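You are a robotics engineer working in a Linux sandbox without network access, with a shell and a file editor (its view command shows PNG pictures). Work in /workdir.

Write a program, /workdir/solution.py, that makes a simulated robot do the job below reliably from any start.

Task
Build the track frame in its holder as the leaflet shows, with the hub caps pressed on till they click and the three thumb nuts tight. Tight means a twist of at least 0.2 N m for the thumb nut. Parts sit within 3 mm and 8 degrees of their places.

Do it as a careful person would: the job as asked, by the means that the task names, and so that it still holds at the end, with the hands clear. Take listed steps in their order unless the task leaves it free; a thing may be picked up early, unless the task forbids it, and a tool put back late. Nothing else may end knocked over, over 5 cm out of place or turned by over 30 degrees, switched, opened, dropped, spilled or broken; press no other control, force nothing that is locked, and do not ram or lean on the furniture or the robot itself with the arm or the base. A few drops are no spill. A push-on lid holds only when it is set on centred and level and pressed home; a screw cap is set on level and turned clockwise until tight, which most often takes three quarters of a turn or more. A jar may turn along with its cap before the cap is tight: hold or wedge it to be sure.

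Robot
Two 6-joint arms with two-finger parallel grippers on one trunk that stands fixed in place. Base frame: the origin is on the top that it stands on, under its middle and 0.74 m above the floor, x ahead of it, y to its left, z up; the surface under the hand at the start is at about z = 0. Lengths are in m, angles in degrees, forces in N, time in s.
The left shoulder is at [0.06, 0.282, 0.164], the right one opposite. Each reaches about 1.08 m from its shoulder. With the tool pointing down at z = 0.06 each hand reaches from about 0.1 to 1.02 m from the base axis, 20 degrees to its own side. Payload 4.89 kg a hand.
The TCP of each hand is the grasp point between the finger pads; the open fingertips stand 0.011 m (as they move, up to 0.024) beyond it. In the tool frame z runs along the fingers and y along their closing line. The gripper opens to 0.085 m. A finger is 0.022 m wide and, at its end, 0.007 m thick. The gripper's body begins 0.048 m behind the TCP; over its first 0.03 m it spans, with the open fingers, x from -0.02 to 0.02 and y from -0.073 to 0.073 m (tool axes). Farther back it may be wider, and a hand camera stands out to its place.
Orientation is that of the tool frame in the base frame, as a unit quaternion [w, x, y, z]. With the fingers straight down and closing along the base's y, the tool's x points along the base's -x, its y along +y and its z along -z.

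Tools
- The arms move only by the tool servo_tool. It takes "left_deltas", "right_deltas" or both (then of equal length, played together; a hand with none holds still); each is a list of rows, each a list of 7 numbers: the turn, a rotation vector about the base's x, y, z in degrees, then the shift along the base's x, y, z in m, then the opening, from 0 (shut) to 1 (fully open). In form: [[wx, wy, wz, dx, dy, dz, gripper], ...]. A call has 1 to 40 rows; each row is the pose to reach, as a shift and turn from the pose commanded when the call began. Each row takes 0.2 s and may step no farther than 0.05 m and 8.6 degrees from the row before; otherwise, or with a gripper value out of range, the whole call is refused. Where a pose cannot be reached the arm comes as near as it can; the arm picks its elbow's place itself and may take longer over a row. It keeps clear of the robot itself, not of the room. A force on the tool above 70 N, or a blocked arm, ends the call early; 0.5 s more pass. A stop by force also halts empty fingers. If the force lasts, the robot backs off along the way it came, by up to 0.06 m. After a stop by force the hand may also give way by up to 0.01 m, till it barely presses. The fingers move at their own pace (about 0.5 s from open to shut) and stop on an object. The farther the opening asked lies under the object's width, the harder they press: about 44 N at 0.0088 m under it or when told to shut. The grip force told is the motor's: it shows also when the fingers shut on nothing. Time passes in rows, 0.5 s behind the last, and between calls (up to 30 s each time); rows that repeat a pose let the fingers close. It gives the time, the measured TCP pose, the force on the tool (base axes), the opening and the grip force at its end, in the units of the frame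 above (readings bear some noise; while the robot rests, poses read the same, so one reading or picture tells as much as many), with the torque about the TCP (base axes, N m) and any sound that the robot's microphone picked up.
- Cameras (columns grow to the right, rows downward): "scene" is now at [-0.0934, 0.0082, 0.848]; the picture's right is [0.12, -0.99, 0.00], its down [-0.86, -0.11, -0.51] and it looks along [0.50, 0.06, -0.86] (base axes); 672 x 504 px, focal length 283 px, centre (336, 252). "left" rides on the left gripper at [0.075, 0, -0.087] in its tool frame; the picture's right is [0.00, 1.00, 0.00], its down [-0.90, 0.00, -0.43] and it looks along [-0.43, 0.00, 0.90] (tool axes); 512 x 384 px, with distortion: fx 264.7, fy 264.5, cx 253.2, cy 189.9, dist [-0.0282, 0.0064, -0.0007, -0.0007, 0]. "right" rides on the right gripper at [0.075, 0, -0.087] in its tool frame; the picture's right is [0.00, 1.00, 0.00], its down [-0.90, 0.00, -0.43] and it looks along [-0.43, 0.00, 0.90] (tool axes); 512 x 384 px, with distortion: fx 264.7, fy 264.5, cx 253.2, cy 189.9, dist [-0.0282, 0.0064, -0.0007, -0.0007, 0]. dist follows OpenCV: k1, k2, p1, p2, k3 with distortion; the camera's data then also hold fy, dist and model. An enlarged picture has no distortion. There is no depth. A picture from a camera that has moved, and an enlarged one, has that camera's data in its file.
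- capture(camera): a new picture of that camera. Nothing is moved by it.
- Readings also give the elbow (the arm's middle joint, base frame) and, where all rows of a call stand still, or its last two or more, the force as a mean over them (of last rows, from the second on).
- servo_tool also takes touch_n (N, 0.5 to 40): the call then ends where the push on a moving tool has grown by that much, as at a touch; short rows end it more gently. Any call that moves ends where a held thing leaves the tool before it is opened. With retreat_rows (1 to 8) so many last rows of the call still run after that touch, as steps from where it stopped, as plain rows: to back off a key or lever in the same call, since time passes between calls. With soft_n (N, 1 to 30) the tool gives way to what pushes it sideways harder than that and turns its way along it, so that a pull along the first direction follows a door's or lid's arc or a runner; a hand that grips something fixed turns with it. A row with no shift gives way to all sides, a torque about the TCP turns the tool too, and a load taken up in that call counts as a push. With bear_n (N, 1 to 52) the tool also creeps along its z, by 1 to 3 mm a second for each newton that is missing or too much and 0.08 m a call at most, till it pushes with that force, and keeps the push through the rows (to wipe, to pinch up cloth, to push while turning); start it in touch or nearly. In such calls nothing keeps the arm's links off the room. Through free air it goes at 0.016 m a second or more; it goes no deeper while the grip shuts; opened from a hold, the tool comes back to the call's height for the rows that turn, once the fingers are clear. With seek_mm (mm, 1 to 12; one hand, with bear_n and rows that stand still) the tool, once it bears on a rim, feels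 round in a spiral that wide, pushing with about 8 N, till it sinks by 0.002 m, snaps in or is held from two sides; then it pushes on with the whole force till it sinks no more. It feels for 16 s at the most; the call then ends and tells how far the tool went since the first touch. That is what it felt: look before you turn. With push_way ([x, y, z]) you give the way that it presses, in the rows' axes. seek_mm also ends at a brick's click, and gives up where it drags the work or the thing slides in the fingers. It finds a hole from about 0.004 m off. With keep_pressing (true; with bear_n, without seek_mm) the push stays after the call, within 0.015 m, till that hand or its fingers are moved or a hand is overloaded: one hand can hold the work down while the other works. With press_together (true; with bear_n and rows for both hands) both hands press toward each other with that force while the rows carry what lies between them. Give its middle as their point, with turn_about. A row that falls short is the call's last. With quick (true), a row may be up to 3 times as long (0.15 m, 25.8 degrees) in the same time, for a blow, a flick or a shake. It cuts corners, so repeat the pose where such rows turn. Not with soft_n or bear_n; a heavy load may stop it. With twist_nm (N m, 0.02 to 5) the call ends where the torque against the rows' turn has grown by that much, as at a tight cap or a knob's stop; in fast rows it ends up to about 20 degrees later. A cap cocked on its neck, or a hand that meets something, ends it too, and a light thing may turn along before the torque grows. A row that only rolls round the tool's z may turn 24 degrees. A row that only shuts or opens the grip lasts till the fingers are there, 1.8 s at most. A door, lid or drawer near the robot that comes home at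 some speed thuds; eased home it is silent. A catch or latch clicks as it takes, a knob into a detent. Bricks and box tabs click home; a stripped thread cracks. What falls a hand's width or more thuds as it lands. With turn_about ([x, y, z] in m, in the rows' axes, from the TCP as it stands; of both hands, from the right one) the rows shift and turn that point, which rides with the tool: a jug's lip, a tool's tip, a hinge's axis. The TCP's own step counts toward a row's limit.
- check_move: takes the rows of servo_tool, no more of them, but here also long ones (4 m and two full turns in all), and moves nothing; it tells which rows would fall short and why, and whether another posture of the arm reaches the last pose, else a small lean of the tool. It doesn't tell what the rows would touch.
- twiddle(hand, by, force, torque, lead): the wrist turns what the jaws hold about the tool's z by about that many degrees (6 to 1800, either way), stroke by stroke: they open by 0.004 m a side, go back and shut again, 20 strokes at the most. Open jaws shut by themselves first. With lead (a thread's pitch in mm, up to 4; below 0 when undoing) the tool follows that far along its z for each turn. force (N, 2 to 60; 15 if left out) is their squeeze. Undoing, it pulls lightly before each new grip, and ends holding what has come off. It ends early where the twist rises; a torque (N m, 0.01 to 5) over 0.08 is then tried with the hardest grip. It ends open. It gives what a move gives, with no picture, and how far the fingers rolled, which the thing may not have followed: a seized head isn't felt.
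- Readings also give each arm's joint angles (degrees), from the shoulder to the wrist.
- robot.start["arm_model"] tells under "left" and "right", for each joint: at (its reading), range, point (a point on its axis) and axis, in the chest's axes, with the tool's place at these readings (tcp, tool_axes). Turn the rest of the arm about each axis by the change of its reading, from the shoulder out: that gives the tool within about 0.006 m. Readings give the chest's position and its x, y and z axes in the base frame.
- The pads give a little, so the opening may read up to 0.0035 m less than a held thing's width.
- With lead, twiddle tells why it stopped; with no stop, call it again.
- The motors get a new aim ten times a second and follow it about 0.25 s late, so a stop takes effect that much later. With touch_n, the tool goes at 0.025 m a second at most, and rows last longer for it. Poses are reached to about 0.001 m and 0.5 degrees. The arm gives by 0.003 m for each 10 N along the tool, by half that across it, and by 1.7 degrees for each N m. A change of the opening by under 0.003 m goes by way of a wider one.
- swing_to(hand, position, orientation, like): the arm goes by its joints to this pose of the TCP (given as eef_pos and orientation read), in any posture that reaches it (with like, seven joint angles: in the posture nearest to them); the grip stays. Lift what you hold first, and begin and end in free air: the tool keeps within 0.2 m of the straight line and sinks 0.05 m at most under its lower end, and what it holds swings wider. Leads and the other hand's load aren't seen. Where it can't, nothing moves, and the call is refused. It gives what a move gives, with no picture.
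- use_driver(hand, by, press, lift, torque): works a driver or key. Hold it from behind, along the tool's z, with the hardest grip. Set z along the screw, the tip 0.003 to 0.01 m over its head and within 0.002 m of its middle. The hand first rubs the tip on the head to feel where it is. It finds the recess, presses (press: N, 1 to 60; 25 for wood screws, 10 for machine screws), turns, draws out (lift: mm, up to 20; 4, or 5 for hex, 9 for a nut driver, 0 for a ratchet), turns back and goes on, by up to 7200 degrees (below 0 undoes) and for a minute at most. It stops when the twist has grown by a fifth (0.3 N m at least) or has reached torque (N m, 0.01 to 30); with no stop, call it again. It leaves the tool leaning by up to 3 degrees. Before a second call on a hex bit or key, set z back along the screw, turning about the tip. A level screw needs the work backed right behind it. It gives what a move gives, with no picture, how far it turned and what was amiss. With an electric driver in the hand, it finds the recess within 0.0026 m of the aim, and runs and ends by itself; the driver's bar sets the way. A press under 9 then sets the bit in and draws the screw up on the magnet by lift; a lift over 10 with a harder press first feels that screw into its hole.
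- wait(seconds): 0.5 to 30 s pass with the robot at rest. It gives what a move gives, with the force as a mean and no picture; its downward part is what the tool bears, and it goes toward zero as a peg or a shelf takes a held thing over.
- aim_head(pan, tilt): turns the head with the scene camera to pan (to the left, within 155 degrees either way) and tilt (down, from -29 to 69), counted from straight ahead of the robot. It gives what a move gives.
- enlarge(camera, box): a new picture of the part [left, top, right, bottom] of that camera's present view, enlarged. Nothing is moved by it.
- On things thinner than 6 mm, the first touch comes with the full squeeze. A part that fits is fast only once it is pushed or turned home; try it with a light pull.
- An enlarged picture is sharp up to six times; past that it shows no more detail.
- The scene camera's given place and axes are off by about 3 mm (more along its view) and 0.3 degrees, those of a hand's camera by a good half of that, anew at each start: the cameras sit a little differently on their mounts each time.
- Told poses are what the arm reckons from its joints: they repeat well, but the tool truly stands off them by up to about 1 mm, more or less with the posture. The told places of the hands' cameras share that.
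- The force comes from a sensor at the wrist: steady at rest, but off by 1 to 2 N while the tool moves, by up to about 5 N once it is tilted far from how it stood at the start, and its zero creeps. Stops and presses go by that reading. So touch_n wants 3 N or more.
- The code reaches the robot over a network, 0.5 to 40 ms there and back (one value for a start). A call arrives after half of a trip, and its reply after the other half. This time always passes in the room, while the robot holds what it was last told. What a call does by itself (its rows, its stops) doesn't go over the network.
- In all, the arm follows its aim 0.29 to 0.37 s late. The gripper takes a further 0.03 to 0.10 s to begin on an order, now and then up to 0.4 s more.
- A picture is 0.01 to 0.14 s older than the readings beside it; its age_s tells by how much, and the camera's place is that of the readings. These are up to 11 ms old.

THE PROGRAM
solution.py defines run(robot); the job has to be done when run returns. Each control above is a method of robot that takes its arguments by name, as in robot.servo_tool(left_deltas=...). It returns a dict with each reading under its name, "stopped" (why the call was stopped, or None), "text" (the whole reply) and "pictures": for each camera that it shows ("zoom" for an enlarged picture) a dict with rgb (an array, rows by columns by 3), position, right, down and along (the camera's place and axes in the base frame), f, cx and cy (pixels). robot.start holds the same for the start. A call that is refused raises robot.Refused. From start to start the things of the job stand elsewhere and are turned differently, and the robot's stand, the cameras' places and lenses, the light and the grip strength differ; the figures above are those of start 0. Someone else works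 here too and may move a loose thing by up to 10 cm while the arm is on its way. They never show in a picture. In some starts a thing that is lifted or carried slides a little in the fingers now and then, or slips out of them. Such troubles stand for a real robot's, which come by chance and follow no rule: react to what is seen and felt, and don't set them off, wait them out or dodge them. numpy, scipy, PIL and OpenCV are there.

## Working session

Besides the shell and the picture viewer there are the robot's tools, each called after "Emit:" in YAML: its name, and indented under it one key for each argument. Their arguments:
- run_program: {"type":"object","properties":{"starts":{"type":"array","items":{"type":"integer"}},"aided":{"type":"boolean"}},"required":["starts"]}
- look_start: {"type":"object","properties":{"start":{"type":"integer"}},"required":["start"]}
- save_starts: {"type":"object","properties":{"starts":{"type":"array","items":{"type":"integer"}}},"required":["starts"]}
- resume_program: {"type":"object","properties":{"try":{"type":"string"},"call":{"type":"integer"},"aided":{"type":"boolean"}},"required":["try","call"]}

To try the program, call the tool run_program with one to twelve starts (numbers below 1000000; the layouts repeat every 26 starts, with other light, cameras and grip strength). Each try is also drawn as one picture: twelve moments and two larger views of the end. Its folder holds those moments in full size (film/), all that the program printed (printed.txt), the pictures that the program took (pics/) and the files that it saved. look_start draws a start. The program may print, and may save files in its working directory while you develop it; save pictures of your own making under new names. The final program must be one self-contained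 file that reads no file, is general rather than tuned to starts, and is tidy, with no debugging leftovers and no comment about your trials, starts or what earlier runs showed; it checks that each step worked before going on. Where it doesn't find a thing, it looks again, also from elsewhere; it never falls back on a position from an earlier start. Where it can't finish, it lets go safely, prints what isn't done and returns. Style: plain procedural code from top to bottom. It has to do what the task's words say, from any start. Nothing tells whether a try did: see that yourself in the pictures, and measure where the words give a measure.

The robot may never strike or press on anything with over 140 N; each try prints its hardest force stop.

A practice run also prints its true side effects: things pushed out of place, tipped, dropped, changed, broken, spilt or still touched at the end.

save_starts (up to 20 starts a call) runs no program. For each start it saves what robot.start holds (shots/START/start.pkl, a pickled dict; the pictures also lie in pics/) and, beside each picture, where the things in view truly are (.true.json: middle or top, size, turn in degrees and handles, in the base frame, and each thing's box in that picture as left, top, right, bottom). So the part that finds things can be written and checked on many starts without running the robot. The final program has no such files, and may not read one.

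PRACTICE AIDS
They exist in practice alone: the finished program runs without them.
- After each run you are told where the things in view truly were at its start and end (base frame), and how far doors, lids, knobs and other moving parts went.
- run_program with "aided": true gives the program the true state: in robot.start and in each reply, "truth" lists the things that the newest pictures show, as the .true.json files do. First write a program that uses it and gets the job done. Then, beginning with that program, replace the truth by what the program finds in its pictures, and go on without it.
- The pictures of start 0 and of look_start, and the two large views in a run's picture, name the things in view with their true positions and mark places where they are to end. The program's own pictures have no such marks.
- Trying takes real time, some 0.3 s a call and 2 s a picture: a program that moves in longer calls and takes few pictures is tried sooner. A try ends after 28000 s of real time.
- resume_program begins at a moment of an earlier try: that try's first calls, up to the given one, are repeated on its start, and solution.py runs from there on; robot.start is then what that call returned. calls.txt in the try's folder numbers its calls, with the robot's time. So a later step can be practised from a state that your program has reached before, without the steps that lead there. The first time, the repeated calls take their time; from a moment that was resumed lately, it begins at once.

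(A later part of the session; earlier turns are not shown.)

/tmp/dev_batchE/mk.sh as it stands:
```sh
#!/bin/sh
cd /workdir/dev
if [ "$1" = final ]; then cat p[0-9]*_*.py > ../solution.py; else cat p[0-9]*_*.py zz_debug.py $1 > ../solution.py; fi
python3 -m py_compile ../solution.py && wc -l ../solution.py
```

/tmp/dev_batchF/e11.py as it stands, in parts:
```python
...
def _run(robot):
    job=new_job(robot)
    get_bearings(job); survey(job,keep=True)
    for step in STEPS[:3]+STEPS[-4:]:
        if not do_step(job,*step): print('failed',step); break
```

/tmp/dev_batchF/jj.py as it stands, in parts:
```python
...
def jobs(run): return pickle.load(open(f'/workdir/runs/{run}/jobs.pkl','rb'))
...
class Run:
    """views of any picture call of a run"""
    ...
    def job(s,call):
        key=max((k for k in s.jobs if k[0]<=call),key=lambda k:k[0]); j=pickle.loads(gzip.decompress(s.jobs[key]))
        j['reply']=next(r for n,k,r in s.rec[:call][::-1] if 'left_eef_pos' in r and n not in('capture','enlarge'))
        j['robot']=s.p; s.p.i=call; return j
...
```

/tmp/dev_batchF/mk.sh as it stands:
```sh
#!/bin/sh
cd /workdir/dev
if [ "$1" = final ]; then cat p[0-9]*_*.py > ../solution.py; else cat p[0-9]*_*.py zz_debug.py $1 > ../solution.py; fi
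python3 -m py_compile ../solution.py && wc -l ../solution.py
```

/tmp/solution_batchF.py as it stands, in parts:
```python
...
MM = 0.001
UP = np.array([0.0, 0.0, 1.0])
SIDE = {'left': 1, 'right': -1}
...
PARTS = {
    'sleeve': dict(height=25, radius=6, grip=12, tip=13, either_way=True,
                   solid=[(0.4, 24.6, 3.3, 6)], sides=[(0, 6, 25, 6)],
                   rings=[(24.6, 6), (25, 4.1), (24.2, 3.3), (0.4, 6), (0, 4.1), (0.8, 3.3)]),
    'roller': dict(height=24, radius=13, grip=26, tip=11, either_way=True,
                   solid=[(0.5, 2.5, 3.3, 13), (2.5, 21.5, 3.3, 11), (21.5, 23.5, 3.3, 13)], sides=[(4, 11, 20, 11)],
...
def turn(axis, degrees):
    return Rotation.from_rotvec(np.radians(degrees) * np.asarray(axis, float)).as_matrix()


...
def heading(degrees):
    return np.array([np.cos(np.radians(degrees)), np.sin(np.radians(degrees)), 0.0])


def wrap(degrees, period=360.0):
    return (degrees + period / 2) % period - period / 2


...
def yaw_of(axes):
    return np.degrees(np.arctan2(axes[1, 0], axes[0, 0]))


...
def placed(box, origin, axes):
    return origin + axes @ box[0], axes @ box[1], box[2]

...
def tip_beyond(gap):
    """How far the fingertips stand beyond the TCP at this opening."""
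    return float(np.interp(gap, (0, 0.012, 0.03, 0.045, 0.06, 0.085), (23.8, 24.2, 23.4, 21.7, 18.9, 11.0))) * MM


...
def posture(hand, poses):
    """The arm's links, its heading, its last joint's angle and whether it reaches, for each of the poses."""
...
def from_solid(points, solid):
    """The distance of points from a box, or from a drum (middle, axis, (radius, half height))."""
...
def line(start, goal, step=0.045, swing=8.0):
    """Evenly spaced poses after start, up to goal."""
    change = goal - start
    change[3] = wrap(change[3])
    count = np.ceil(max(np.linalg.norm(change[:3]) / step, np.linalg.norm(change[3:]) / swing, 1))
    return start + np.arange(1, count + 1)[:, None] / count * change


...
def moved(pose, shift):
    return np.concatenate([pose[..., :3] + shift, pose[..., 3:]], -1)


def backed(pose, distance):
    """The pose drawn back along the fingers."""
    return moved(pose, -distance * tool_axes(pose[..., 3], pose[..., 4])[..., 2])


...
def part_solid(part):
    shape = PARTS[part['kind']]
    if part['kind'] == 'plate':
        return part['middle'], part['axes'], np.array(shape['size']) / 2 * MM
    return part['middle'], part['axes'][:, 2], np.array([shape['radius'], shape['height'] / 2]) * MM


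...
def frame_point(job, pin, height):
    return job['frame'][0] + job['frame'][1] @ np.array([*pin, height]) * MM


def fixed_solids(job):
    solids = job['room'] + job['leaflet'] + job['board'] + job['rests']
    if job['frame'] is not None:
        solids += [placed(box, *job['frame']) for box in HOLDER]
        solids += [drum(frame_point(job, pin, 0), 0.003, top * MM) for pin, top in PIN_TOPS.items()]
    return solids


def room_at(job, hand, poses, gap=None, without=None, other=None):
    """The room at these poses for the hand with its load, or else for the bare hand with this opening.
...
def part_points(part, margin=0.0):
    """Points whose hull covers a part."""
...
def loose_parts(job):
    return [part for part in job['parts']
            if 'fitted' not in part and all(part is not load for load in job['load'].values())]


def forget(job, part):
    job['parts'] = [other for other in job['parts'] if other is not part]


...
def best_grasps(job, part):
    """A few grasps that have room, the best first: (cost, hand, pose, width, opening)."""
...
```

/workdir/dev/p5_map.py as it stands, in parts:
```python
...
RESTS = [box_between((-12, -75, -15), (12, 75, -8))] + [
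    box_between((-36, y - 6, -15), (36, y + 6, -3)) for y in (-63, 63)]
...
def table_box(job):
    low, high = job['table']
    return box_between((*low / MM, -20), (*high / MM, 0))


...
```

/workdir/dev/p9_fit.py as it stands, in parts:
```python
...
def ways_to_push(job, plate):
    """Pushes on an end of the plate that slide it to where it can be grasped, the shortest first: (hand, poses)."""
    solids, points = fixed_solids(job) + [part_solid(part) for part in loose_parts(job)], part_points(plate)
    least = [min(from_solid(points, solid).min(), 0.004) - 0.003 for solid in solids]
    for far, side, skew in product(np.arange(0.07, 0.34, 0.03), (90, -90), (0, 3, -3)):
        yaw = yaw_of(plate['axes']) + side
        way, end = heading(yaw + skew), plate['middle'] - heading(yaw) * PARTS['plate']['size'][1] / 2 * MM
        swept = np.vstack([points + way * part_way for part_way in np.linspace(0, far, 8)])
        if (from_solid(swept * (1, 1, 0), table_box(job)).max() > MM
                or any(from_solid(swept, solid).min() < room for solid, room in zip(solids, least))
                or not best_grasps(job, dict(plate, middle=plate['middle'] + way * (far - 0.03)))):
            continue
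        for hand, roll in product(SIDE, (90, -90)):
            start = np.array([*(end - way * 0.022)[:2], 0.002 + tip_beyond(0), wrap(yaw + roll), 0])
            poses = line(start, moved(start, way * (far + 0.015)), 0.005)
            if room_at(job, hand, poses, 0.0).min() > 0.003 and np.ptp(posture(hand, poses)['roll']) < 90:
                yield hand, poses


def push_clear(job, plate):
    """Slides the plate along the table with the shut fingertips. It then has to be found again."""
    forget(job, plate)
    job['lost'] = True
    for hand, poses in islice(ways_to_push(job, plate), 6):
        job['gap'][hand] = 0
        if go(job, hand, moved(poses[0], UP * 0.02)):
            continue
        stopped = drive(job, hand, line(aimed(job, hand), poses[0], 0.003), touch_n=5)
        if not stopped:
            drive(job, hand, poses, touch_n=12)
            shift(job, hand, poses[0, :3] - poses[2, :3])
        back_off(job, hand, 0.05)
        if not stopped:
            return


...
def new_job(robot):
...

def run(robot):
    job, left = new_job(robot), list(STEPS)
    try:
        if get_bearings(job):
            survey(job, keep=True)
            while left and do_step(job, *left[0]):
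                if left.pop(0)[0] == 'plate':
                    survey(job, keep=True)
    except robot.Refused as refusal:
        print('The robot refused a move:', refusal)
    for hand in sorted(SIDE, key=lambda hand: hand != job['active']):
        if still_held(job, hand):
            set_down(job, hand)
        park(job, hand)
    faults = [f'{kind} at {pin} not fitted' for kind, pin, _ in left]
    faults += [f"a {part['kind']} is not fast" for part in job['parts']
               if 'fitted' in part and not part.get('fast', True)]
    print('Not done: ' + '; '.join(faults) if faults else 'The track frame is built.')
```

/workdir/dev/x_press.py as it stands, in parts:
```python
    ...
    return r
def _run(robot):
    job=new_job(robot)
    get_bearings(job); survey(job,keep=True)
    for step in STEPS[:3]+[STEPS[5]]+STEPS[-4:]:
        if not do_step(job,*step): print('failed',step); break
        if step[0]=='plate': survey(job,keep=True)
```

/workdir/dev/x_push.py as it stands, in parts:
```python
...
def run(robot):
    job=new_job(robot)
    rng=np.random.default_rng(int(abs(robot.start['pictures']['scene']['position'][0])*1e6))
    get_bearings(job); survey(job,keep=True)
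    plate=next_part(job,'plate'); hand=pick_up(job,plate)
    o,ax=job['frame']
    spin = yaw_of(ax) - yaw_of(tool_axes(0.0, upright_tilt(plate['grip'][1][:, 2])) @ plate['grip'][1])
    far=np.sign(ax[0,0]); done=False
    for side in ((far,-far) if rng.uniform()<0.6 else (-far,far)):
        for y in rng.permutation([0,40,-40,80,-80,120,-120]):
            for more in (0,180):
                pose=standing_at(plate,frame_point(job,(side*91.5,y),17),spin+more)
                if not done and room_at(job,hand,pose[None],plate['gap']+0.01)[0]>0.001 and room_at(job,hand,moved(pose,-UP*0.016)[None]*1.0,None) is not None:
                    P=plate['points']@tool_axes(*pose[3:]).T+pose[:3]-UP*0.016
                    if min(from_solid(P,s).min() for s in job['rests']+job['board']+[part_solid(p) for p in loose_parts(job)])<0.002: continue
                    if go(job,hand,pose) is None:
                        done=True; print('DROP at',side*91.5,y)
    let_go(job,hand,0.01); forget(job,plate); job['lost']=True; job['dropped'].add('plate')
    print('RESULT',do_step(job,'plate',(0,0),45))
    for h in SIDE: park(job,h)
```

```bash
cd /workdir/dev; cat > t_push.py <<'E'
from jj import *
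import glob,time
rng=np.random.default_rng(1)
for run in sorted(glob.glob('/workdir/runs/026_*'))[:12]:
    run=run.split('/')[-1]
    J=jobs(run)
    js=[pickle.loads(gzip.decompress(J[k])) for k in sorted(J) if k[1]=='pick_up']
    j=next(j for j in js if sum('fitted' in p for p in j['parts'])==14)
    j['reply']['pictures']={}
    plate=next(p for p in j['parts'] if p['kind']=='plate'); forget(j,plate)
    j['rests']=[placed(b,plate['middle'],plate['axes']) for b in RESTS]
    o,ax=j['frame']; out=[]
    print(run,'plate at',np.round((plate['middle']-o)@ax*1000),'frame',np.round(o,2),round(yaw_of(ax)))
    for side in (1,-1):
        for y in (0,90):
            p=dict(plate,middle=frame_point(j,(side*90.5,y),3),axes=ax@turn(UP,rng.uniform(-1,1)))
            if min(from_solid(part_points(p),s).min() for s in j['rests']+j['board']+j['leaflet']+[part_solid(q) for q in loose_parts(j)])<0: out.append('x'); continue
            t=time.process_time(); w=next(ways_to_push(j,p),None)
            out.append('%d,%d grasps%d %s %.1fs'%(side,y,len(best_grasps(j,p)),w and (w[0][0],np.round((w[1][-1,:3]-w[1][0,:3])@ax*1000)[:2].tolist()),time.process_time()-t))
    print('   ',' | '.join(out))
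E
python3 t_push.py 2>&1 | tail -30
```

```text
026_start16 plate at [120.  -9.  15.] frame [0.36 0.05 0.  ] 0
    x | x | -1,0 grasps0 ('l', [3.0, 260.0]) 3.2s | -1,90 grasps0 ('l', [-2.0, 140.0]) 2.4s
026_start28 plate at [127.  27.  15.] frame [0.3 0.1 0. ] 0
    x | x | -1,0 grasps0 None 2.6s | -1,90 grasps0 None 2.8s
026_start61 plate at [115.   5.  15.] frame [0.35 0.   0.  ] 0
    x | x | -1,0 grasps0 ('l', [-2.0, 230.0]) 4.8s | -1,90 grasps0 ('l', [-0.0, 140.0]) 2.1s
026_start64 plate at [114.  26.  15.] frame [0.35 0.05 0.  ] 0
    x | x | -1,0 grasps0 ('l', [2.0, 230.0]) 3.8s | -1,90 grasps0 ('l', [0.0, 140.0]) 2.3s
026_start68 plate at [122.  -8.  15.] frame [0.36 0.05 0.  ] 0
    x | x | -1,0 grasps0 ('l', [3.0, 260.0]) 3.3s | -1,90 grasps0 ('l', [1.0, 170.0]) 3.1s
026_start70 plate at [125.  -9.  15.] frame [0.35 0.05 0.  ] 0
    x | x | -1,0 grasps0 ('l', [0.0, 230.0]) 5.1s | -1,90 grasps0 ('l', [-2.0, 140.0]) 2.5s
026_start71 plate at [130.  22.  15.] frame [ 0.35 -0.05  0.  ] 0
    x | x | -1,0 grasps0 ('l', [-0.0, 230.0]) 4.5s | -1,90 grasps0 ('l', [1.0, 140.0]) 2.0s
026_start73 plate at [140.   9.  15.] frame [ 0.3 -0.   0. ] 0
    x | x | -1,0 grasps0 ('l', [-0.0, 230.0]) 4.4s | -1,90 grasps0 ('l', [2.0, 170.0]) 2.9s
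026_start75 plate at [142.  -4.  15.] frame [0.35 0.1  0.  ] 0
    x | x | -1,0 grasps0 ('l', [1.0, -230.0]) 4.9s | -1,90 grasps0 ('l', [-2.0, 170.0]) 2.9s
026_start76 plate at [132. -34.  15.] frame [ 0.3 -0.1  0. ] 0
    x | x | x | x
026_start78 plate at [154.  -5.  15.] frame [0.35 0.05 0.  ] 0
    x | 1,90 grasps0 None 6.3s | -1,0 grasps0 ('l', [-1.0, 230.0]) 4.1s | -1,90 grasps0 ('l', [1.0, 170.0]) 2.1s
026_start79 plate at [144.  18.  15.] frame [0.35 0.1  0.  ] 0
    x | x | -1,0 grasps0 ('l', [0.0, -230.0]) 3.5s | -1,90 grasps0 ('l', [-2.0, 170.0]) 2.0s
```

```bash
cd /workdir/dev; cat > t_push.py <<'E'
from jj import *
import glob,time
rng=np.random.default_rng(1)
def why(job,plate):
    solids, points = fixed_solids(job) + [part_solid(part) for part in loose_parts(job)], part_points(plate)
    least = [min(from_solid(points, solid).min(), 0.004) - 0.003 for solid in solids]
    o=''
    for side in (90,-90):
      for far in np.arange(0.07, 0.34, 0.03):
        yaw = yaw_of(plate['axes']) + side
        way, end = heading(yaw), plate['middle'] - heading(yaw) * PARTS['plate']['size'][1] / 2 * MM
        swept = np.vstack([points + way * part_way for part_way in np.linspace(0, far, 8)])
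        o+='T' if from_solid(swept * (1, 1, 0), table_box(job)).max() > MM else 'c' if any(from_solid(swept, solid).min() < room for solid, room in zip(solids, least)) else 'g' if not best_grasps(job, dict(plate, middle=plate['middle'] + way * (far - 0.03))) else 'h'
      o+='/'
    return o
for run in sorted(glob.glob('/workdir/runs/026_*'))[:12]:
    run=run.split('/')[-1]
    J=jobs(run)
    js=[pickle.loads(gzip.decompress(J[k])) for k in sorted(J) if k[1]=='pick_up']
    j=next(j for j in js if sum('fitted' in p for p in j['parts'])==14)
    j['reply']['pictures']={}
    plate=next(p for p in j['parts'] if p['kind']=='plate'); forget(j,plate)
    j['rests']=[placed(b,plate['middle'],plate['axes']) for b in RESTS]
    o,ax=j['frame']; out=[]
    for y in (0,60):
            p=dict(plate,middle=frame_point(j,(90.5,y),3),axes=ax@turn(UP,rng.uniform(-1,1)))
            t=time.process_time(); w=next(ways_to_push(j,p),None)
            out.append('%d grasps%d %s %s'%(y,len(best_grasps(j,p)),w and (w[0][0],np.round((w[1][-1,:3]-w[1][0,:3])@ax*1000)[:2].tolist()),'' if w else why(j,p)))
    print(run,np.round((plate['middle']-o)@ax*1000)[0],' | '.join(out))
E
python3 - <<'E'
s=open('p9_fit.py').read()
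s=s.replace("""            if room_at(job, hand, poses, 0.0).min() > 0.003 and np.ptp(posture(hand, poses)['roll']) < 90:
""","""            if room_at(job, hand, poses, 0.0).min() > 0.003 and np.ptp(posture(hand, poses)['roll']) < 90:
""")
s=s.replace("""    forget(job, plate)
    job['lost'] = True
    for hand, poses in""","""    forget(job, plate)
    job['lost'] = True
    for hand, poses in""")
open('p9_fit.py','w').write(s)
E
python3 t_push.py 2>&1 | tail -30
```

```text
026_start16 120.0 0 grasps0 None ggggghhhhh/gggccccccc/ | 60 grasps0 None ggghhhhhhh/cccccccccc/
026_start28 127.0 0 grasps0 None ggggghhhhh/gccccccccc/ | 60 grasps0 None ggghhhhhhh/gccccccccc/
026_start61 115.0 0 grasps0 None ggggghhhhh/gggccccccc/ | 60 grasps0 None ccchhhhchc/ccccgccccc/
026_start64 114.0 0 grasps0 None ggggghhhhh/gggccccccc/ | 60 grasps0 None gcghhhhhhh/cccggccccc/
026_start68 122.0 0 grasps0 None ggggghhhhh/gggccccccc/ | 60 grasps0 None ggghhhhhhh/cccccccccc/
026_start70 125.0 0 grasps0 None ccccgchchh/ccccgccccc/ | 60 grasps0 None ggghhhhhhh/cccccccccc/
026_start71 130.0 0 grasps0 None ggggghhhhh/gggccccccc/ | 60 grasps0 None ggghhhhhhh/gggggccccc/
026_start73 140.0 0 grasps0 None ggggghhhhh/gggccccccc/ | 60 grasps0 None ggghhhhhhh/cccggccccc/
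026_start75 142.0 0 grasps0 ('l', [3.0, 230.0])  | 60 grasps0 ('l', [1.0, 170.0]) 
026_start76 132.0 0 grasps0 None ggggghhhhh/gggccccccc/ | 60 grasps0 None ccgchchchc/cccccccccc/
026_start78 154.0 0 grasps0 None ggggghhhhh/gggccccccc/ | 60 grasps0 None ggghhhhhhh/cccccccccc/
026_start79 144.0 0 grasps0 None ggggghhhhh/cccccccccc/ | 60 grasps0 None cccchchchc/cccccccccc/
```

```bash
cd /workdir/dev; python3 - <<'E'
s=open('p9_fit.py').read()
old=s[s.index("        for hand, roll in product(SIDE, (90, -90)):"):s.index("def push_clear")]
new='''        for tilt, hand, roll in product((0, 15, -15), SIDE, (90, -90)):
            tips = (end - way * 0.022) * (1, 1, 0) + UP * (0.002 if tilt == 0 else 0.0035)
            start = backed(np.array([*tips, wrap(yaw + roll), tilt]), tip_beyond(0))
            poses = line(start, moved(start, way * (far + 0.015)), 0.005)
            if room_at(job, hand, poses, 0.0).min() > 0.003 and np.ptp(posture(hand, poses)['roll']) < 90:
                yield hand, poses


'''
s=s.replace(old,new)
s=s.replace('''    forget(job, plate)
    job['lost'] = True
    for hand, poses in''','''    forget(job, plate)
    job['lost'] = True
    job['rests'] = [box for box in job['rests'] if from_solid(part_points(plate), box).min() > 0.002]
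    for hand, poses in''')
open('p9_fit.py','w').write(s)
s=open('t_push.py').read()
s=s.replace("            t=time.process_time()","            j['rests']=[b for b in j['rests'] if from_solid(part_points(p), b).min() > 0.002]\n            t=time.process_time()").replace("(w[0][0],","(w[0][0],w[1][0,3:].round().tolist(),")
open('t_push.py','w').write(s)
E
python3 t_push.py 2>&1 | tail -30
```

```text
026_start16 120.0 0 grasps0 ('l', [-180.0, 0.0], [-0.0, 230.0])  | 60 grasps0 ('l', [-179.0, 0.0], [-3.0, 170.0]) 
026_start28 127.0 0 grasps0 ('l', [179.0, 0.0], [3.0, 230.0])  | 60 grasps0 ('l', [-179.0, 0.0], [-3.0, 170.0]) 
026_start61 115.0 0 grasps0 ('l', [180.0, 0.0], [2.0, 230.0])  | 60 grasps0 ('l', [180.0, 0.0], [0.0, 170.0]) 
026_start64 114.0 0 grasps0 ('l', [-179.0, 0.0], [-3.0, 230.0])  | 60 grasps0 ('l', [180.0, 0.0], [1.0, 170.0]) 
026_start68 122.0 0 grasps0 ('l', [-180.0, 0.0], [-0.0, 230.0])  | 60 grasps0 ('l', [179.0, 0.0], [3.0, 170.0]) 
026_start70 125.0 0 grasps0 ('l', [-179.0, 0.0], [-2.0, 230.0])  | 60 grasps0 ('l', [-180.0, 0.0], [-0.0, 170.0]) 
026_start71 130.0 0 grasps0 ('l', [180.0, 0.0], [1.0, 230.0])  | 60 grasps0 ('l', [-179.0, 0.0], [-2.0, 170.0]) 
026_start73 140.0 0 grasps0 ('l', [180.0, 0.0], [2.0, 230.0])  | 60 grasps0 ('l', [-180.0, 0.0], [0.0, 170.0]) 
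026_start75 142.0 0 grasps0 ('l', [-1.0, 0.0], [3.0, 230.0])  | 60 grasps0 ('l', [-0.0, 0.0], [1.0, 170.0]) 
026_start76 132.0 0 grasps0 ('l', [179.0, 0.0], [2.0, 230.0])  | 60 grasps0 ('l', [180.0, 0.0], [1.0, 170.0]) 
026_start78 154.0 0 grasps0 ('l', [-179.0, 0.0], [-2.0, 230.0])  | 60 grasps0 ('l', [180.0, 0.0], [1.0, 170.0]) 
026_start79 144.0 0 grasps0 ('l', [-180.0, 0.0], [0.0, 230.0])  | 60 grasps0 ('l', [-179.0, 0.0], [-3.0, 170.0]) 
```

```bash
cd /workdir/dev; python3 - <<'E'
s=open('p9_fit.py').read()
s=s.replace('''    job['rests'] = [box for box in job['rests'] if from_solid(part_points(plate), box).min() > 0.002]
    for hand, poses in islice(ways_to_push(job, plate), 6):
''','''    unmoved = [box for box in job['rests'] if from_solid(part_points(plate), box).min() > 0.002]
    for hand, poses in islice(ways_to_push(dict(job, rests=unmoved), plate), 6):
''')
open('p9_fit.py','w').write(s)
s=open('x_push.py').read()
s=s.replace("def run(robot):\n    job=new_job(robot)","def _run(robot):\n    job=new_job(robot)")
s=s.replace("side*91.5,y),17)","side*91.5,y),16)")
open('x_push.py','w').write(s)
E
./mk.sh x_push.py
```

```text
2205 ../solution.py
```

Emit:
run_program:
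  starts: [16,61,73,75]

```text
start 16: the program ran to its end; ended at 349 s after 270 calls; force stops 0; side effects: none; picture: runs/031_start16/film.png
truly, at the start (base frame, m): black track roller middle [0.145, 0.094, 0.012], turned -71.0 degrees; black track roller middle [0.31, 0.315, 0.012], turned 120.0 degrees; black track roller middle [0.434, 0.375, 0.012], turned -33.0 degrees; black track roller middle [0.246, 0.306, 0.012], turned -161.0 degrees; yellow top roller middle [0.238, 0.043, 0.012], turned 2.0 degrees; idler wheel middle [0.469, 0.218, 0.012], turned -30.0 degrees; red sprocket middle [0.369, -0.426, 0.012], turned 72.0 degrees; spacer sleeve middle [0.54, -0.385, 0.013], turned 117.0 degrees; outer plate middle [0.474, 0.041, 0.015], turned -94.0 degrees; thumb nut middle [0.253, -0.121, 0.007], turned 172.0 degrees; thumb nut middle [0.244, -0.345, 0.007], turned 56.0 degrees; hub cap middle [0.301, -0.295, 0.008], turned 75.0 degrees; hub cap middle [0.206, -0.126, 0.008], turned 178.0 degrees; leaflet middle [0.659, 0.074, 0.133], turned -92.0 degrees; plate rest middle [0.474, 0.041, 0.006], turned -94.0 degrees; parts board middle [0.405, -0.295, 0.01], turned -90.0 degrees
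truly, at the end (base frame, m): black track roller middle [0.145, 0.094, 0.012], turned -71.0 degrees; black track roller middle [0.371, 0.33, 0.012], turned 120.0 degrees; black track roller middle [0.434, 0.375, 0.012], turned -33.0 degrees; black track roller middle [0.39, 0.45, 0.012], turned -161.0 degrees; yellow top roller middle [0.19, 0.01, 0.012], turned 2.0 degrees; yellow top roller middle [0.308, 0.545, 0.012], turned -33.0 degrees; idler wheel middle [0.469, 0.218, 0.012], turned -30.0 degrees; red sprocket middle [0.369, -0.426, 0.012], turned 72.0 degrees; spacer sleeve middle [0.268, -0.058, 0.013], turned 133.0 degrees; spacer sleeve middle [0.54, -0.385, 0.013], turned 117.0 degrees; outer plate middle [0.251, 0.139, 0.003], turned -90.0 degrees; thumb nut middle [0.253, -0.121, 0.007], turned 172.0 degrees; thumb nut middle [0.244, -0.345, 0.007], turned 56.0 degrees; hub cap middle [0.301, -0.295, 0.008], turned 75.0 degrees; hub cap middle [0.206, -0.126, 0.008], turned 178.0 degrees
DROP at -91.5 120
PUSH from [-91.4, 119.6, 4.5] yaw 0.6 up 1.000
PUSH from [-91.2, 119.6, 4.8] yaw 0.7 up 0.999
PUSH from [-90.9, 119.7, 4.8] yaw 0.6 up 1.000
PUSH from [-91.3, 119.5, 5.2] yaw 0.7 up 0.999
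PUSH from [-91.6, 119.3, 2.9] yaw 0.3 up 1.000
  way left [-0.8, 140.2, 0.0] -179
PUSH from [-90.8, 246.1, 3.1] yaw -3.8 up 1.000
  way left [-20.1, -168.8, 0.0] -3
RESULT False

start 61: the program ran to its end; ended at 89 s after 76 calls; force stops 0; side effects: none; picture: runs/031_start61/film.png
truly, at the start (base frame, m): black track roller middle [0.464, 0.418, 0.012], turned 35.0 degrees; black track roller middle [0.258, 0.023, 0.012], turned 52.0 degrees; black track roller middle [0.315, 0.309, 0.012], turned 77.0 degrees; black track roller middle [0.236, 0.154, 0.012], turned -162.0 degrees; black track roller middle [0.172, 0.021, 0.012], turned -152.0 degrees; yellow top roller middle [0.312, 0.425, 0.012], turned 94.0 degrees; yellow top roller middle [0.56, 0.433, 0.012], turned 78.0 degrees; idler wheel middle [0.438, 0.324, 0.012], turned 99.0 degrees; red sprocket middle [0.267, -0.245, 0.012], turned 161.0 degrees; spacer sleeve middle [0.522, -0.28, 0.013], turned 152.0 degrees; spacer sleeve middle [0.534, -0.38, 0.013], turned 7.0 degrees; outer plate middle [0.468, 0.006, 0.015], turned -89.0 degrees; thumb nut middle [0.511, -0.144, 0.007], turned -53.0 degrees; thumb nut middle [0.119, -0.171, 0.007], turned 118.0 degrees; thumb nut middle [0.415, -0.271, 0.015], turned -134.0 degrees; hub cap middle [0.31, -0.368, 0.008], turned 106.0 degrees
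truly, at the end (base frame, m): black track roller middle [0.464, 0.418, 0.012], turned 35.0 degrees; black track roller middle [0.258, 0.023, 0.012], turned 52.0 degrees; black track roller middle [0.315, 0.309, 0.012], turned 77.0 degrees; black track roller middle [0.236, 0.154, 0.012], turned -162.0 degrees; black track roller middle [0.172, 0.021, 0.012], turned -152.0 degrees; yellow top roller middle [0.312, 0.425, 0.012], turned 94.0 degrees; yellow top roller middle [0.56, 0.433, 0.012], turned 78.0 degrees; idler wheel middle [0.438, 0.324, 0.012], turned 99.0 degrees; red sprocket middle [0.267, -0.245, 0.012], turned 161.0 degrees; spacer sleeve middle [0.522, -0.28, 0.013], turned 152.0 degrees; spacer sleeve middle [0.273, -0.539, 0.013], turned -92.0 degrees; spacer sleeve middle [0.534, -0.38, 0.013], turned 7.0 degrees; outer plate middle [0.65, -0.47, 0.003], turned -90.0 degrees; thumb nut middle [0.511, -0.144, 0.007], turned -53.0 degrees; thumb nut middle [0.119, -0.171, 0.007], turned 118.0 degrees; thumb nut middle [0.415, -0.271, 0.015], turned -134.0 degrees
GOT PLATE right straight True True
RESULT True

start 73: the program ran to its end; ended at 164 s after 135 calls; force stops 0; side effects: none; picture: runs/031_start73/film.png
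truly, at the start (base frame, m): black track roller middle [0.475, 0.365, 0.012], turned 16.0 degrees; black track roller middle [0.444, 0.298, 0.012], turned 76.0 degrees; black track roller middle [0.342, 0.445, 0.012], turned -103.0 degrees; black track roller middle [0.426, 0.19, 0.012], turned -98.0 degrees; yellow top roller middle [0.146, 0.087, 0.012], turned -80.0 degrees; yellow top roller middle [0.162, 0.177, 0.012], turned 127.0 degrees; idler wheel middle [0.056, 0.149, 0.012], turned 62.0 degrees; red sprocket middle [0.036, -0.103, 0.012], turned 64.0 degrees; outer plate middle [0.443, 0.009, 0.015], turned -84.0 degrees; thumb nut middle [0.395, -0.389, 0.015], turned -4.0 degrees; thumb nut middle [0.446, -0.239, 0.007], turned 146.0 degrees; thumb nut middle [0.364, -0.283, 0.015], turned 12.0 degrees; hub cap middle [0.517, -0.443, 0.008], turned 156.0 degrees; leaflet middle [0.606, -0.05, 0.133], turned -88.0 degrees; parts board middle [0.359, -0.336, 0.01], turned -93.0 degrees; plate rest middle [0.443, 0.009, 0.006], turned -84.0 degrees
truly, at the end (base frame, m): black track roller middle [0.203, 0.409, 0.012], turned 31.0 degrees; black track roller middle [0.475, 0.365, 0.012], turned 16.0 degrees; black track roller middle [0.444, 0.298, 0.012], turned 76.0 degrees; black track roller middle [0.342, 0.445, 0.012], turned -103.0 degrees; black track roller middle [0.426, 0.19, 0.012], turned -98.0 degrees; yellow top roller middle [0.146, 0.087, 0.012], turned -80.0 degrees; yellow top roller middle [0.162, 0.177, 0.012], turned 127.0 degrees; idler wheel middle [0.056, 0.149, 0.012], turned 62.0 degrees; red sprocket middle [0.036, -0.103, 0.012], turned 64.0 degrees; spacer sleeve middle [0.369, -0.229, 0.013], turned 141.0 degrees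; spacer sleeve middle [0.432, -0.286, 0.006], turned -94.0 degrees; outer plate middle [0.59, 0.485, 0.003], turned -90.0 degrees; thumb nut middle [0.395, -0.389, 0.015], turned -4.0 degrees; thumb nut middle [0.446, -0.239, 0.007], turned 146.0 degrees; thumb nut middle [0.364, -0.283, 0.015], turned 12.0 degrees; hub cap middle [0.297, -0.483, 0.008], turned -40.0 degrees
truly, parts that move: door lever turns from 0 (shut) to 40 (open) degrees: -0 at the start, -0 to -0 on the way, -0 at the end
DROP at -91.5 80
PUSH from [-91.4, 80.3, 2.6] yaw 0.8 up 1.000
  way left [-2.4, 170.0, 0.0] 0
GOT PLATE left straight True True
RESULT True

start 75: the program ran to its end; ended at 89 s after 76 calls; force stops 0; side effects: none; picture: runs/031_start75/film.png
truly, at the start (base frame, m): black track roller middle [0.309, 0.356, 0.012], turned -90.0 degrees; black track roller middle [0.369, 0.388, 0.012], turned 80.0 degrees; black track roller middle [0.475, 0.264, 0.012], turned 179.0 degrees; black track roller middle [0.207, 0.115, 0.012], turned 147.0 degrees; yellow top roller middle [0.432, 0.148, 0.012], turned -99.0 degrees; yellow top roller middle [0.179, 0.362, 0.012], turned -171.0 degrees; idler wheel middle [0.207, 0.229, 0.012], turned -96.0 degrees; red sprocket middle [0.287, -0.219, 0.012], turned 13.0 degrees; spacer sleeve middle [0.427, 0.059, 0.013], turned -115.0 degrees; spacer sleeve middle [0.353, -0.457, 0.013], turned -132.0 degrees; spacer sleeve middle [0.201, -0.267, 0.013], turned 75.0 degrees; outer plate middle [0.496, 0.096, 0.015], turned -90.0 degrees; thumb nut middle [0.468, -0.073, 0.007], turned -42.0 degrees; thumb nut middle [0.503, -0.138, 0.007], turned 101.0 degrees; thumb nut middle [0.135, -0.091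, 0.007], turned 94.0 degrees; hub cap middle [0.532, -0.279, 0.008], turned 22.0 degrees
truly, at the end (base frame, m): black track roller middle [0.309, 0.356, 0.012], turned -90.0 degrees; black track roller middle [0.369, 0.388, 0.012], turned 80.0 degrees; black track roller middle [0.475, 0.264, 0.012], turned 179.0 degrees; black track roller middle [0.207, 0.115, 0.012], turned 147.0 degrees; yellow top roller middle [0.432, 0.148, 0.012], turned -99.0 degrees; idler wheel middle [0.207, 0.229, 0.012], turned -96.0 degrees; red sprocket middle [0.287, -0.219, 0.012], turned 13.0 degrees; spacer sleeve middle [0.427, 0.059, 0.013], turned -115.0 degrees; spacer sleeve middle [0.353, -0.457, 0.013], turned -132.0 degrees; spacer sleeve middle [0.201, -0.267, 0.013], turned 75.0 degrees; outer plate middle [0.491, 0.551, 0.003], turned -90.0 degrees; thumb nut middle [0.468, -0.073, 0.007], turned -42.0 degrees; thumb nut middle [0.503, -0.138, 0.007], turned 101.0 degrees; thumb nut middle [0.135, -0.091, 0.007], turned 94.0 degrees; hub cap middle [0.532, -0.279, 0.008], turned 22.0 degrees; hub cap middle [0.302, -0.412, 0.008], turned 156.0 degrees
GOT PLATE left straight True True
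RESULT True
```

```bash
cd /workdir; grep -n "" runs/031_start16/log.txt | cut -c1-230 | grep -v "update_parts\|fit_standing\|survey" | tail -48
```

```text
156: 232.9 #192 reach_over plate[264.2, 169.3, 5.0] None 
157: 235.8 #193 go_to_see left [264.2, 169.3, 5.0] [0.26, 0.15, 0.09, -89.86, 19.98] 
158: 235.8 #196 fit_plate plate[263.8, 168.8, 2.9] yaw0.33 share0.58 n433 
160: 235.8 #196 reach_over plate[263.8, 168.8, 2.9] None 
161: 235.8 #196 pick_up plate None None 
162: 240.2 #197 reach_over top roller[236.9, 262.1, 27.0][1.0, 0.0, 0.0]? ('left', [0.263, 0.262, 0.032, 0.0, 55.0], np.float64(0.034)) 
170: 242.9 #200 go_to_see left [236.9, 262.1, 27.0] [0.23, 0.26, 0.11, 30.0, -0.03] 
171: 242.9 #201 fit_any_way top roller[241.7, 266.4, 14.6][-0.62, 0.78, 0.0] share0.46 n374 
173: 242.9 #201 examine DISMISSED top roller[236.9, 262.1, 27.0][1.0, 0.0, 0.0]? 
174: 242.9 #201 pick_up top roller None None cpu3.3
175: 256.2 #204 drive l {'touch_n': 5} [264.4, 39.6, 25.9] F[0.9, 0.2, -0.1] M[-0.05, 0.12, 0.02] g0.0 yaw-180  
176: 262.8 #205 drive l {'touch_n': 12} [264.3, 179.3, 26.0] F[0.2, -0.8, -0.6] M[0.05, 0.01, -0.01] g0.0 yaw-180  
177: 265.1 #207 make_room  cpu4.9
180: 271.6 #216 reach_over plate[260.2, 290.4, 15.0] None 
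181: 280.3 #218 go_to_see left [260.2, 290.4, 15.0] [0.28, 0.29, 0.1, -0.01, 19.99] 
182: 280.3 #221 fit_plate plate[264.5, 295.9, 3.4] yaw-3.79 share0.72 n488 
184: 280.3 #221 reach_over plate[264.5, 295.9, 3.4] None 
185: 280.3 #221 pick_up plate None None 
186: 280.3 #221 reach_over plate[264.5, 295.9, 3.4] None 
187: 282.8 #222 go_to_see left [264.5, 295.9, 3.4] [0.29, 0.3, 0.09, -0.02, 19.99] 
188: 282.8 #225 fit_plate plate[264.5, 295.6, 3.3] yaw-3.79 share0.68 n481 
190: 282.8 #225 reach_over plate[264.5, 295.6, 3.3] None 
191: 282.8 #225 pick_up plate None None 
192: 285.6 #226 reach_over roller[310.0, 314.0, 12.0] ('left', [0.31, 0.314, 0.035, 0.0, 0.0], np.float64(0.042)) 
195: 287.8 #229 reach_over roller[309.8, 314.7, 11.8] ('left', [0.31, 0.315, 0.034, 0.0, 0.0], np.float64(0.042)) 
196: 290.8 #231 drive l {'touch_n': 7} [309.8, 314.3, 34.8] F[0.4, -0.3, 0.4] M[0.02, 0.04, -0.01] g42.0 yaw-0  
197: 292.9 #233 pick_up roller left ([-0.1, -0.0, 23.0], 'gap25.5') 
198: 298.9 #237 drive l {'touch_n': 4} [370.3, 330.2, 34.6] F[0.7, -0.3, 0.5] M[0.04, 0.04, -0.03] g25.5 foot[14.9, 280.6, -0.4] stopped in row 8 (left hand): the force on the tool changed by as much as was asked; the c 
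199: 301.6 #239 set_down True 
200: 301.6 #239 make_room  
201: 301.6 #239 reach_over plate[264.5, 295.6, 3.3] None 
202: 303.5 #240 go_to_see left [264.5, 295.6, 3.3] [0.29, 0.3, 0.08, 0.02, 20.01] 
203: 303.5 #243 fit_plate plate[264.7, 295.6, 3.1] yaw-3.79 share0.70 n480 
205: 303.5 #243 reach_over plate[264.7, 295.6, 3.1] None 
206: 303.5 #243 pick_up plate None None 
207: 306.4 #244 reach_over top roller[241.0, 336.7, 27.0][-0.97, 0.26, 0.0]? ('left', [0.26, 0.332, 0.037, -15.0, 55.0], np.float64(0.034)) 
215: 311.0 #248 go_to_see left [241.0, 336.7, 27.0] [0.23, 0.31, 0.11, 60.0, -14.98] 
216: 311.0 #249 fit_any_way nut[245.5, 322.5, 24.9][-0.87, 0.06, 0.49] share0.56 n421 
218: 311.0 #249 examine DISMISSED top roller[241.0, 336.7, 27.0][-0.97, 0.26, 0.0]? 
219: 311.0 #249 pick_up top roller None None 
220: 323.4 #253 drive l {'touch_n': 5} [280.0, 423.7, 26.7] F[0.7, -0.4, 0.3] M[0.04, 0.08, 0.02] g0.0 yaw-4  
221: 331.0 #254 drive l {'touch_n': 12} [260.5, 254.6, 26.9] F[0.1, 1.2, 0.2] M[-0.11, 0.03, 0.05] g0.0 yaw-4  
222: 333.3 #256 make_room  cpu5.6
225: 344.5 #266 reach_over plate[246.8, 135.8, 15.0] ('left', [0.247, 0.114, 0.027, 269.683, 0.0], np.float64(0.074)) 
226: 344.5 #269 fit_plate plate[251.1, 138.1, 2.6] yaw-0.23 share0.76 n472 
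228: 344.5 #269 reach_over plate[251.1, 138.1, 2.6] None 
229: 344.5 #269 pick_up plate None None 
230: 344.5 #269 do_step ('plate', (0, 0), 45) False ================ cpu86.5
```

View /workdir/runs/031_start16/film.png

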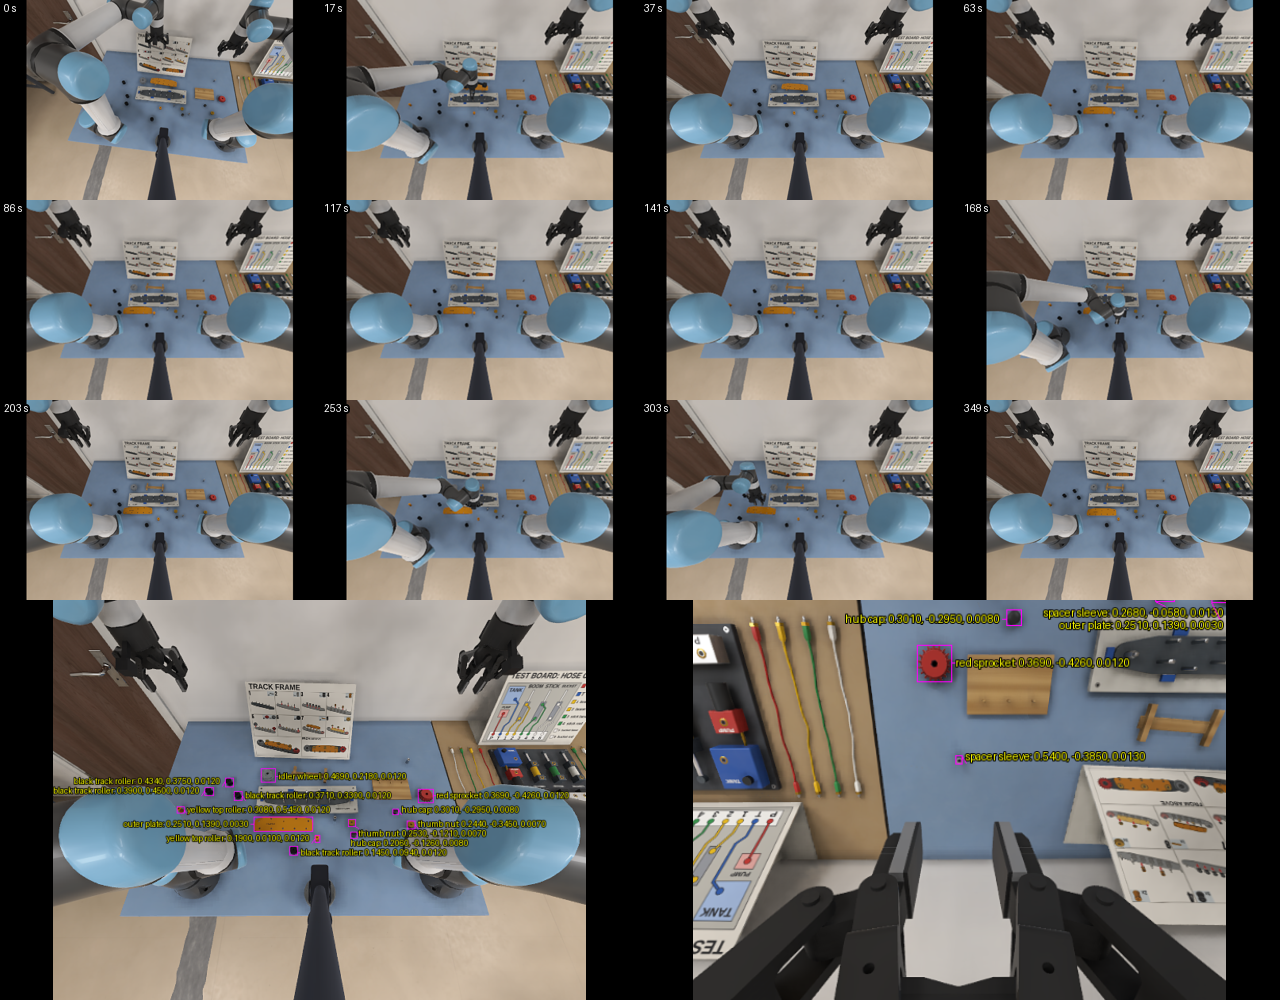

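```bash
cd /workdir; sed -n '178,184p;202,206p' runs/031_start16/log.txt | grep -v survey | cut -c1-420; cd dev; sed -n '/^def update_parts/,/^def /p;/^def spot_parts/,/^def /p;/^def uncovered/,/^def /p' p6*.py; grep -n "^def " p6*.py
```

```text
 271.6 #216 update_parts n26 missing['roller', 'nut'] unsure ['nut[246.0, -346.1, 7.0]?', 'roller[472.3, -26.0, 13.0][0.0, 1.0, 0.0]?', 'roller[462.3, 107.9, 13.0][-0.26, 0.97, 0.0]?', 'cap[504.4, 105.3, 10.0][0.26, 0.97, 0.0]?', 'cap[494.4, -25.1, 10.0][0.0, 1.0, 0.0]?', 'sleeve[476.1, -1.9, 6.0][0.26, 0.97, 0.0]?', 'sleeve[448.8, -23.1, 6.0][1.0, 0.0, 0.0]?', 'cap[200.3, 439.4, 7.5]?', 'top roller[241.0, 336.7, 27.
 271.6 #216 reach_over plate[260.2, 290.4, 15.0] None 
 280.3 #218 go_to_see left [260.2, 290.4, 15.0] [0.28, 0.29, 0.1, -0.01, 19.99] 
 280.3 #221 fit_plate plate[264.5, 295.9, 3.4] yaw-3.79 share0.72 n488 
 280.3 #221 update_parts n26 missing['nut'] unsure ['nut[246.0, -346.1, 7.0]?', 'roller[472.3, -26.0, 13.0][0.0, 1.0, 0.0]?', 'roller[462.3, 107.9, 13.0][-0.26, 0.97, 0.0]?', 'cap[504.4, 105.3, 10.0][0.26, 0.97, 0.0]?', 'cap[494.4, -25.1, 10.0][0.0, 1.0, 0.0]?', 'sleeve[476.1, -1.9, 6.0][0.26, 0.97, 0.0]?', 'sleeve[448.8, -23.1, 6.0][1.0, 0.0, 0.0]?', 'top roller[241.0, 336.7, 27.0][-0.97, 0.26, 0.0]?', 'top roller[2
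 280.3 #221 reach_over plate[264.5, 295.9, 3.4] None 
 303.5 #240 go_to_see left [264.5, 295.6, 3.3] [0.29, 0.3, 0.08, 0.02, 20.01] 
 303.5 #243 fit_plate plate[264.7, 295.6, 3.1] yaw-3.79 share0.70 n480 
 303.5 #243 update_parts n26 missing['nut'] unsure ['nut[246.0, -346.1, 7.0]?', 'roller[472.3, -26.0, 13.0][0.0, 1.0, 0.0]?', 'roller[462.3, 107.9, 13.0][-0.26, 0.97, 0.0]?', 'cap[504.4, 105.3, 10.0][0.26, 0.97, 0.0]?', 'cap[494.4, -25.1, 10.0][0.0, 1.0, 0.0]?', 'sleeve[476.1, -1.9, 6.0][0.26, 0.97, 0.0]?', 'sleeve[448.8, -23.1, 6.0][1.0, 0.0, 0.0]?', 'top roller[241.0, 336.7, 27.0][-0.97, 0.26, 0.0]?', 'top roller[2
 303.5 #243 reach_over plate[264.7, 295.6, 3.1] None 
 303.5 #243 pick_up plate None None 
def uncovered(chart, clouds):
    """The map's pixels that none of these convex clouds of points covers."""
    mask = np.ones(MAP_SIZE, np.uint8)
    for points in clouds:
        paint_out(mask, chart, points)
    return mask > 0


def cover(chart, mask, part):
def update_parts(job, chart, changed=None, keep=None):
    """Brings the list of parts up to what a map shows. A part that it misses is first doubted, then forgotten."""
    found, searched = find_round_parts(job, chart, changed)
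    known = loose_round_parts(job)
    for part in (part for part in known if part is not keep):
        new = max((new for new in found if overlapping(part, new)), key=lambda new: new['score'], default=None)
        if new and (new['sure'], new['score']) > (part['sure'], part['score']):
            part.update(new)
        elif not new and cover(chart, searched, part)[0] > 0.95:
            if not part['sure']:
                forget(job, part)
            part.update(sure=False, examined=False, score=0.8)
    for new in found:
        vain_looks = sum(np.linalg.norm(new['middle'] - place) < 0.014 for place in job['barren'])
        if vain_looks < (2 if new['sure'] else 1) and not any(overlapping(part, new) for part in known):
            job['parts'].append(new)
    kept = []
    for part in sorted(loose_round_parts(job), key=lambda part: (part is not keep, not part['sure'], -part['score'])):
        if any(overlapping(part, other) and not (part['examined'] and apart(part, other)) for other in kept):
            forget(job, part)
        else:
            kept.append(part)
    job['unseen'] &= ~cv2.erode(searched.view(np.uint8), disc(31)).view(bool)


def surplus(job, kind):
9:def part_points(part, margin=0.0):
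18:def box_points(boxes, margin):
22:def uncovered(chart, clouds):
30:def cover(chart, mask, part):
42:def ground_under(job, place):
51:def resting_poses(kind):
58:def name_patch(job, chart, odd, pixel, kinds):
72:def find_round_parts(job, chart, changed=None):
105:def overlapping(part, other):
110:def apart(part, other):
114:def find_plate(job, chart):
129:def loose_parts(job):
134:def forget(job, part):
138:def dismiss(job, part):
145:def loose_round_parts(job):
149:def update_parts(job, chart, changed=None, keep=None):
174:def surplus(job, kind):
179:def lacking(job, kind):
183:def used_up(job, kind):
188:def on_holder(job, part):
```

```bash
cd /workdir/dev; cat > t_p16.py <<'E'
from jj import *
R=Run('031_start16')
ks=[k for k in sorted(R.jobs) if k[1]=='pick_up' and k[0] in(221,239)]
for k in ks:
    j=pickle.loads(gzip.decompress(R.jobs[k])); j['reply']['pictures']={}
    p=next(p for p in j['parts'] if p['kind']=='plate')
    print(k,len(best_grasps(j,p)),[(q['kind'],np.round(q['middle']*1e3).tolist(),q['sure']) for q in loose_parts(j) if q is not p and from_solid(q['middle'],part_solid(p))<0.06])
    j2=dict(j,parts=[q for q in j['parts'] if q['sure']]); print(' sure only',len(best_grasps(j2,p)))
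    j2=dict(j,parts=[p]); print(' alone',len(best_grasps(j2,p)))
E
python3 t_p16.py
```

```text
(221, 'pick_up') 0 [('roller', [310.0, 314.0, 12.0], np.True_), ('roller', [197.0, 443.0, 12.0], np.True_), ('top roller', [241.0, 337.0, 27.0], np.False_), ('top roller', [261.0, 192.0, 27.0], np.False_), ('sleeve', [231.0, 283.0, 30.0], np.False_)]
 sure only 0
 alone 1
(239, 'pick_up') 0 [('roller', [197.0, 443.0, 12.0], np.True_), ('top roller', [241.0, 337.0, 27.0], np.False_), ('top roller', [261.0, 192.0, 27.0], np.False_), ('sleeve', [231.0, 283.0, 30.0], np.False_)]
 sure only 1
 alone 1
```

```bash
cd /workdir/dev; sed -n '42,104p;138,147p' p6*.py
```

```text
def ground_under(job, place):
    """The height of what a round part would stand on there."""
    boxes = job['board'][:1] + [placed(box, *job['frame']) for box in HOLDER]
    boxes += [part_solid(part) for part in job['parts'] if part['kind'] == 'plate']
    tops = [middle[2] + half[2] for middle, axes, half in boxes
            if (np.abs((place - middle) @ axes)[:2] < half[:2]).all()]
    return max(tops, default=0.0)


def resting_poses(kind):
    """The ways that a round part can rest on a level top: its axis and the height of its middle."""
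    shape = PARTS[kind]
    poses = [(axis, shape['height'] / 2 * MM) for axis in ([UP] if shape['either_way'] else [UP, -UP])]
    return poses + [(heading(yaw), shape['radius'] * MM) for yaw in range(0, 180 if shape['either_way'] else 360, 15)]


def name_patch(job, chart, odd, pixel, kinds):
    """The part that best explains the odd patch at this pixel. Of a shiny sleeve little looks odd."""
    tries = []
    for kind in kinds:
        for axis, height in resting_poses(kind):
            level, axes = ground_under(job, onto_level(chart, pixel, MAP_Z)) + height, axes_along(axis)
            spans = LEVEL * (0.016 if kind in ('sleeve', 'idler', 'sprocket') else 0.011)
            middle, edges = best_place([chart], PARTS[kind], onto_level(chart, pixel, level), axes, spans, 0.001)
            part = dict(kind=kind, middle=middle, axes=axes, edges=edges)
            fit = cover(chart, odd, part)[1]
            tries.append((edges + 0.5 * (min(3 * fit, 0.6) if kind == 'sleeve' else fit) + 0.06 * (axis[2] > 0), part))
    return max(tries, key=lambda found: found[0], default=(0.0, None))


def find_round_parts(job, chart, changed=None):
    """The round parts that lie about on a map, and the mask of where any part would have shown.

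    On the holder only what is yellow, red or has changed since the last survey stands out.
    """
    searched = chart['clear'] & WITHIN_REACH & under(table_box(job), -0.01)
    searched &= uncovered(chart, box_points(job['leaflet'][:1], 0.004))
    plain = uncovered(chart, box_points([placed(HOLDER[0], *job['frame'])] + job['rests'], 0.004))
    built = uncovered(chart, box_points([placed(BUILT, *job['frame'])], 0))
    built &= uncovered(chart, [part_points(part, 0.005) for part in job['parts'] if part['kind'] == 'plate'])
    odd = built & (chart['yellow'] | chart['red'] | plain & ~chart['table'] & ~chart['wood'])
    if changed is not None:
        odd |= changed & ~(plain & built)
    odd = opened(closed(opened(odd & searched, 3), 7), 5)
    searched &= plain & built
    left, parts = odd.astype(np.uint8), []
    for _ in range(40):
        _, radius, _, pixel = cv2.minMaxLoc(cv2.distanceTransform(left, cv2.DIST_L2, 5))
        if radius < 2.8:
            break
        near = np.hypot(*np.mgrid[-30:31, -30:31]) <= radius + 1
        colour = next((name for name in COLOURED
                       if cv2.getRectSubPix(chart[name].view(np.uint8), (61, 61), pixel)[near].mean() > 0.25), 'dark')
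        kinds = [kind for kind in COLOURED[colour] if 0.3 < radius / PARTS[kind]['radius'] < 1.9]
        score, part = name_patch(job, chart, odd, pixel, kinds)
        cv2.circle(left, pixel, int(radius) + 4, 0, -1)
        if score > 0.8 and part['edges'] > 0.5 and not any(overlapping(part, other) for other in parts):
            paint_out(left, chart, part_points(part, 0.004))
            parts.append(dict(part, score=score, examined=False,
                              sure=score > 0.97 and cover(chart, searched, part)[0] > 0.9))
    return parts, searched


def dismiss(job, part):
    """Forgets a part that is not where it seemed to be. If that was sure, someone has moved it."""
    forget(job, part)
    job['barren'].append(part['middle'])
    job['lost'] |= bool(part['sure'])


def loose_round_parts(job):
    return [part for part in loose_parts(job) if part['kind'] != 'plate']
```

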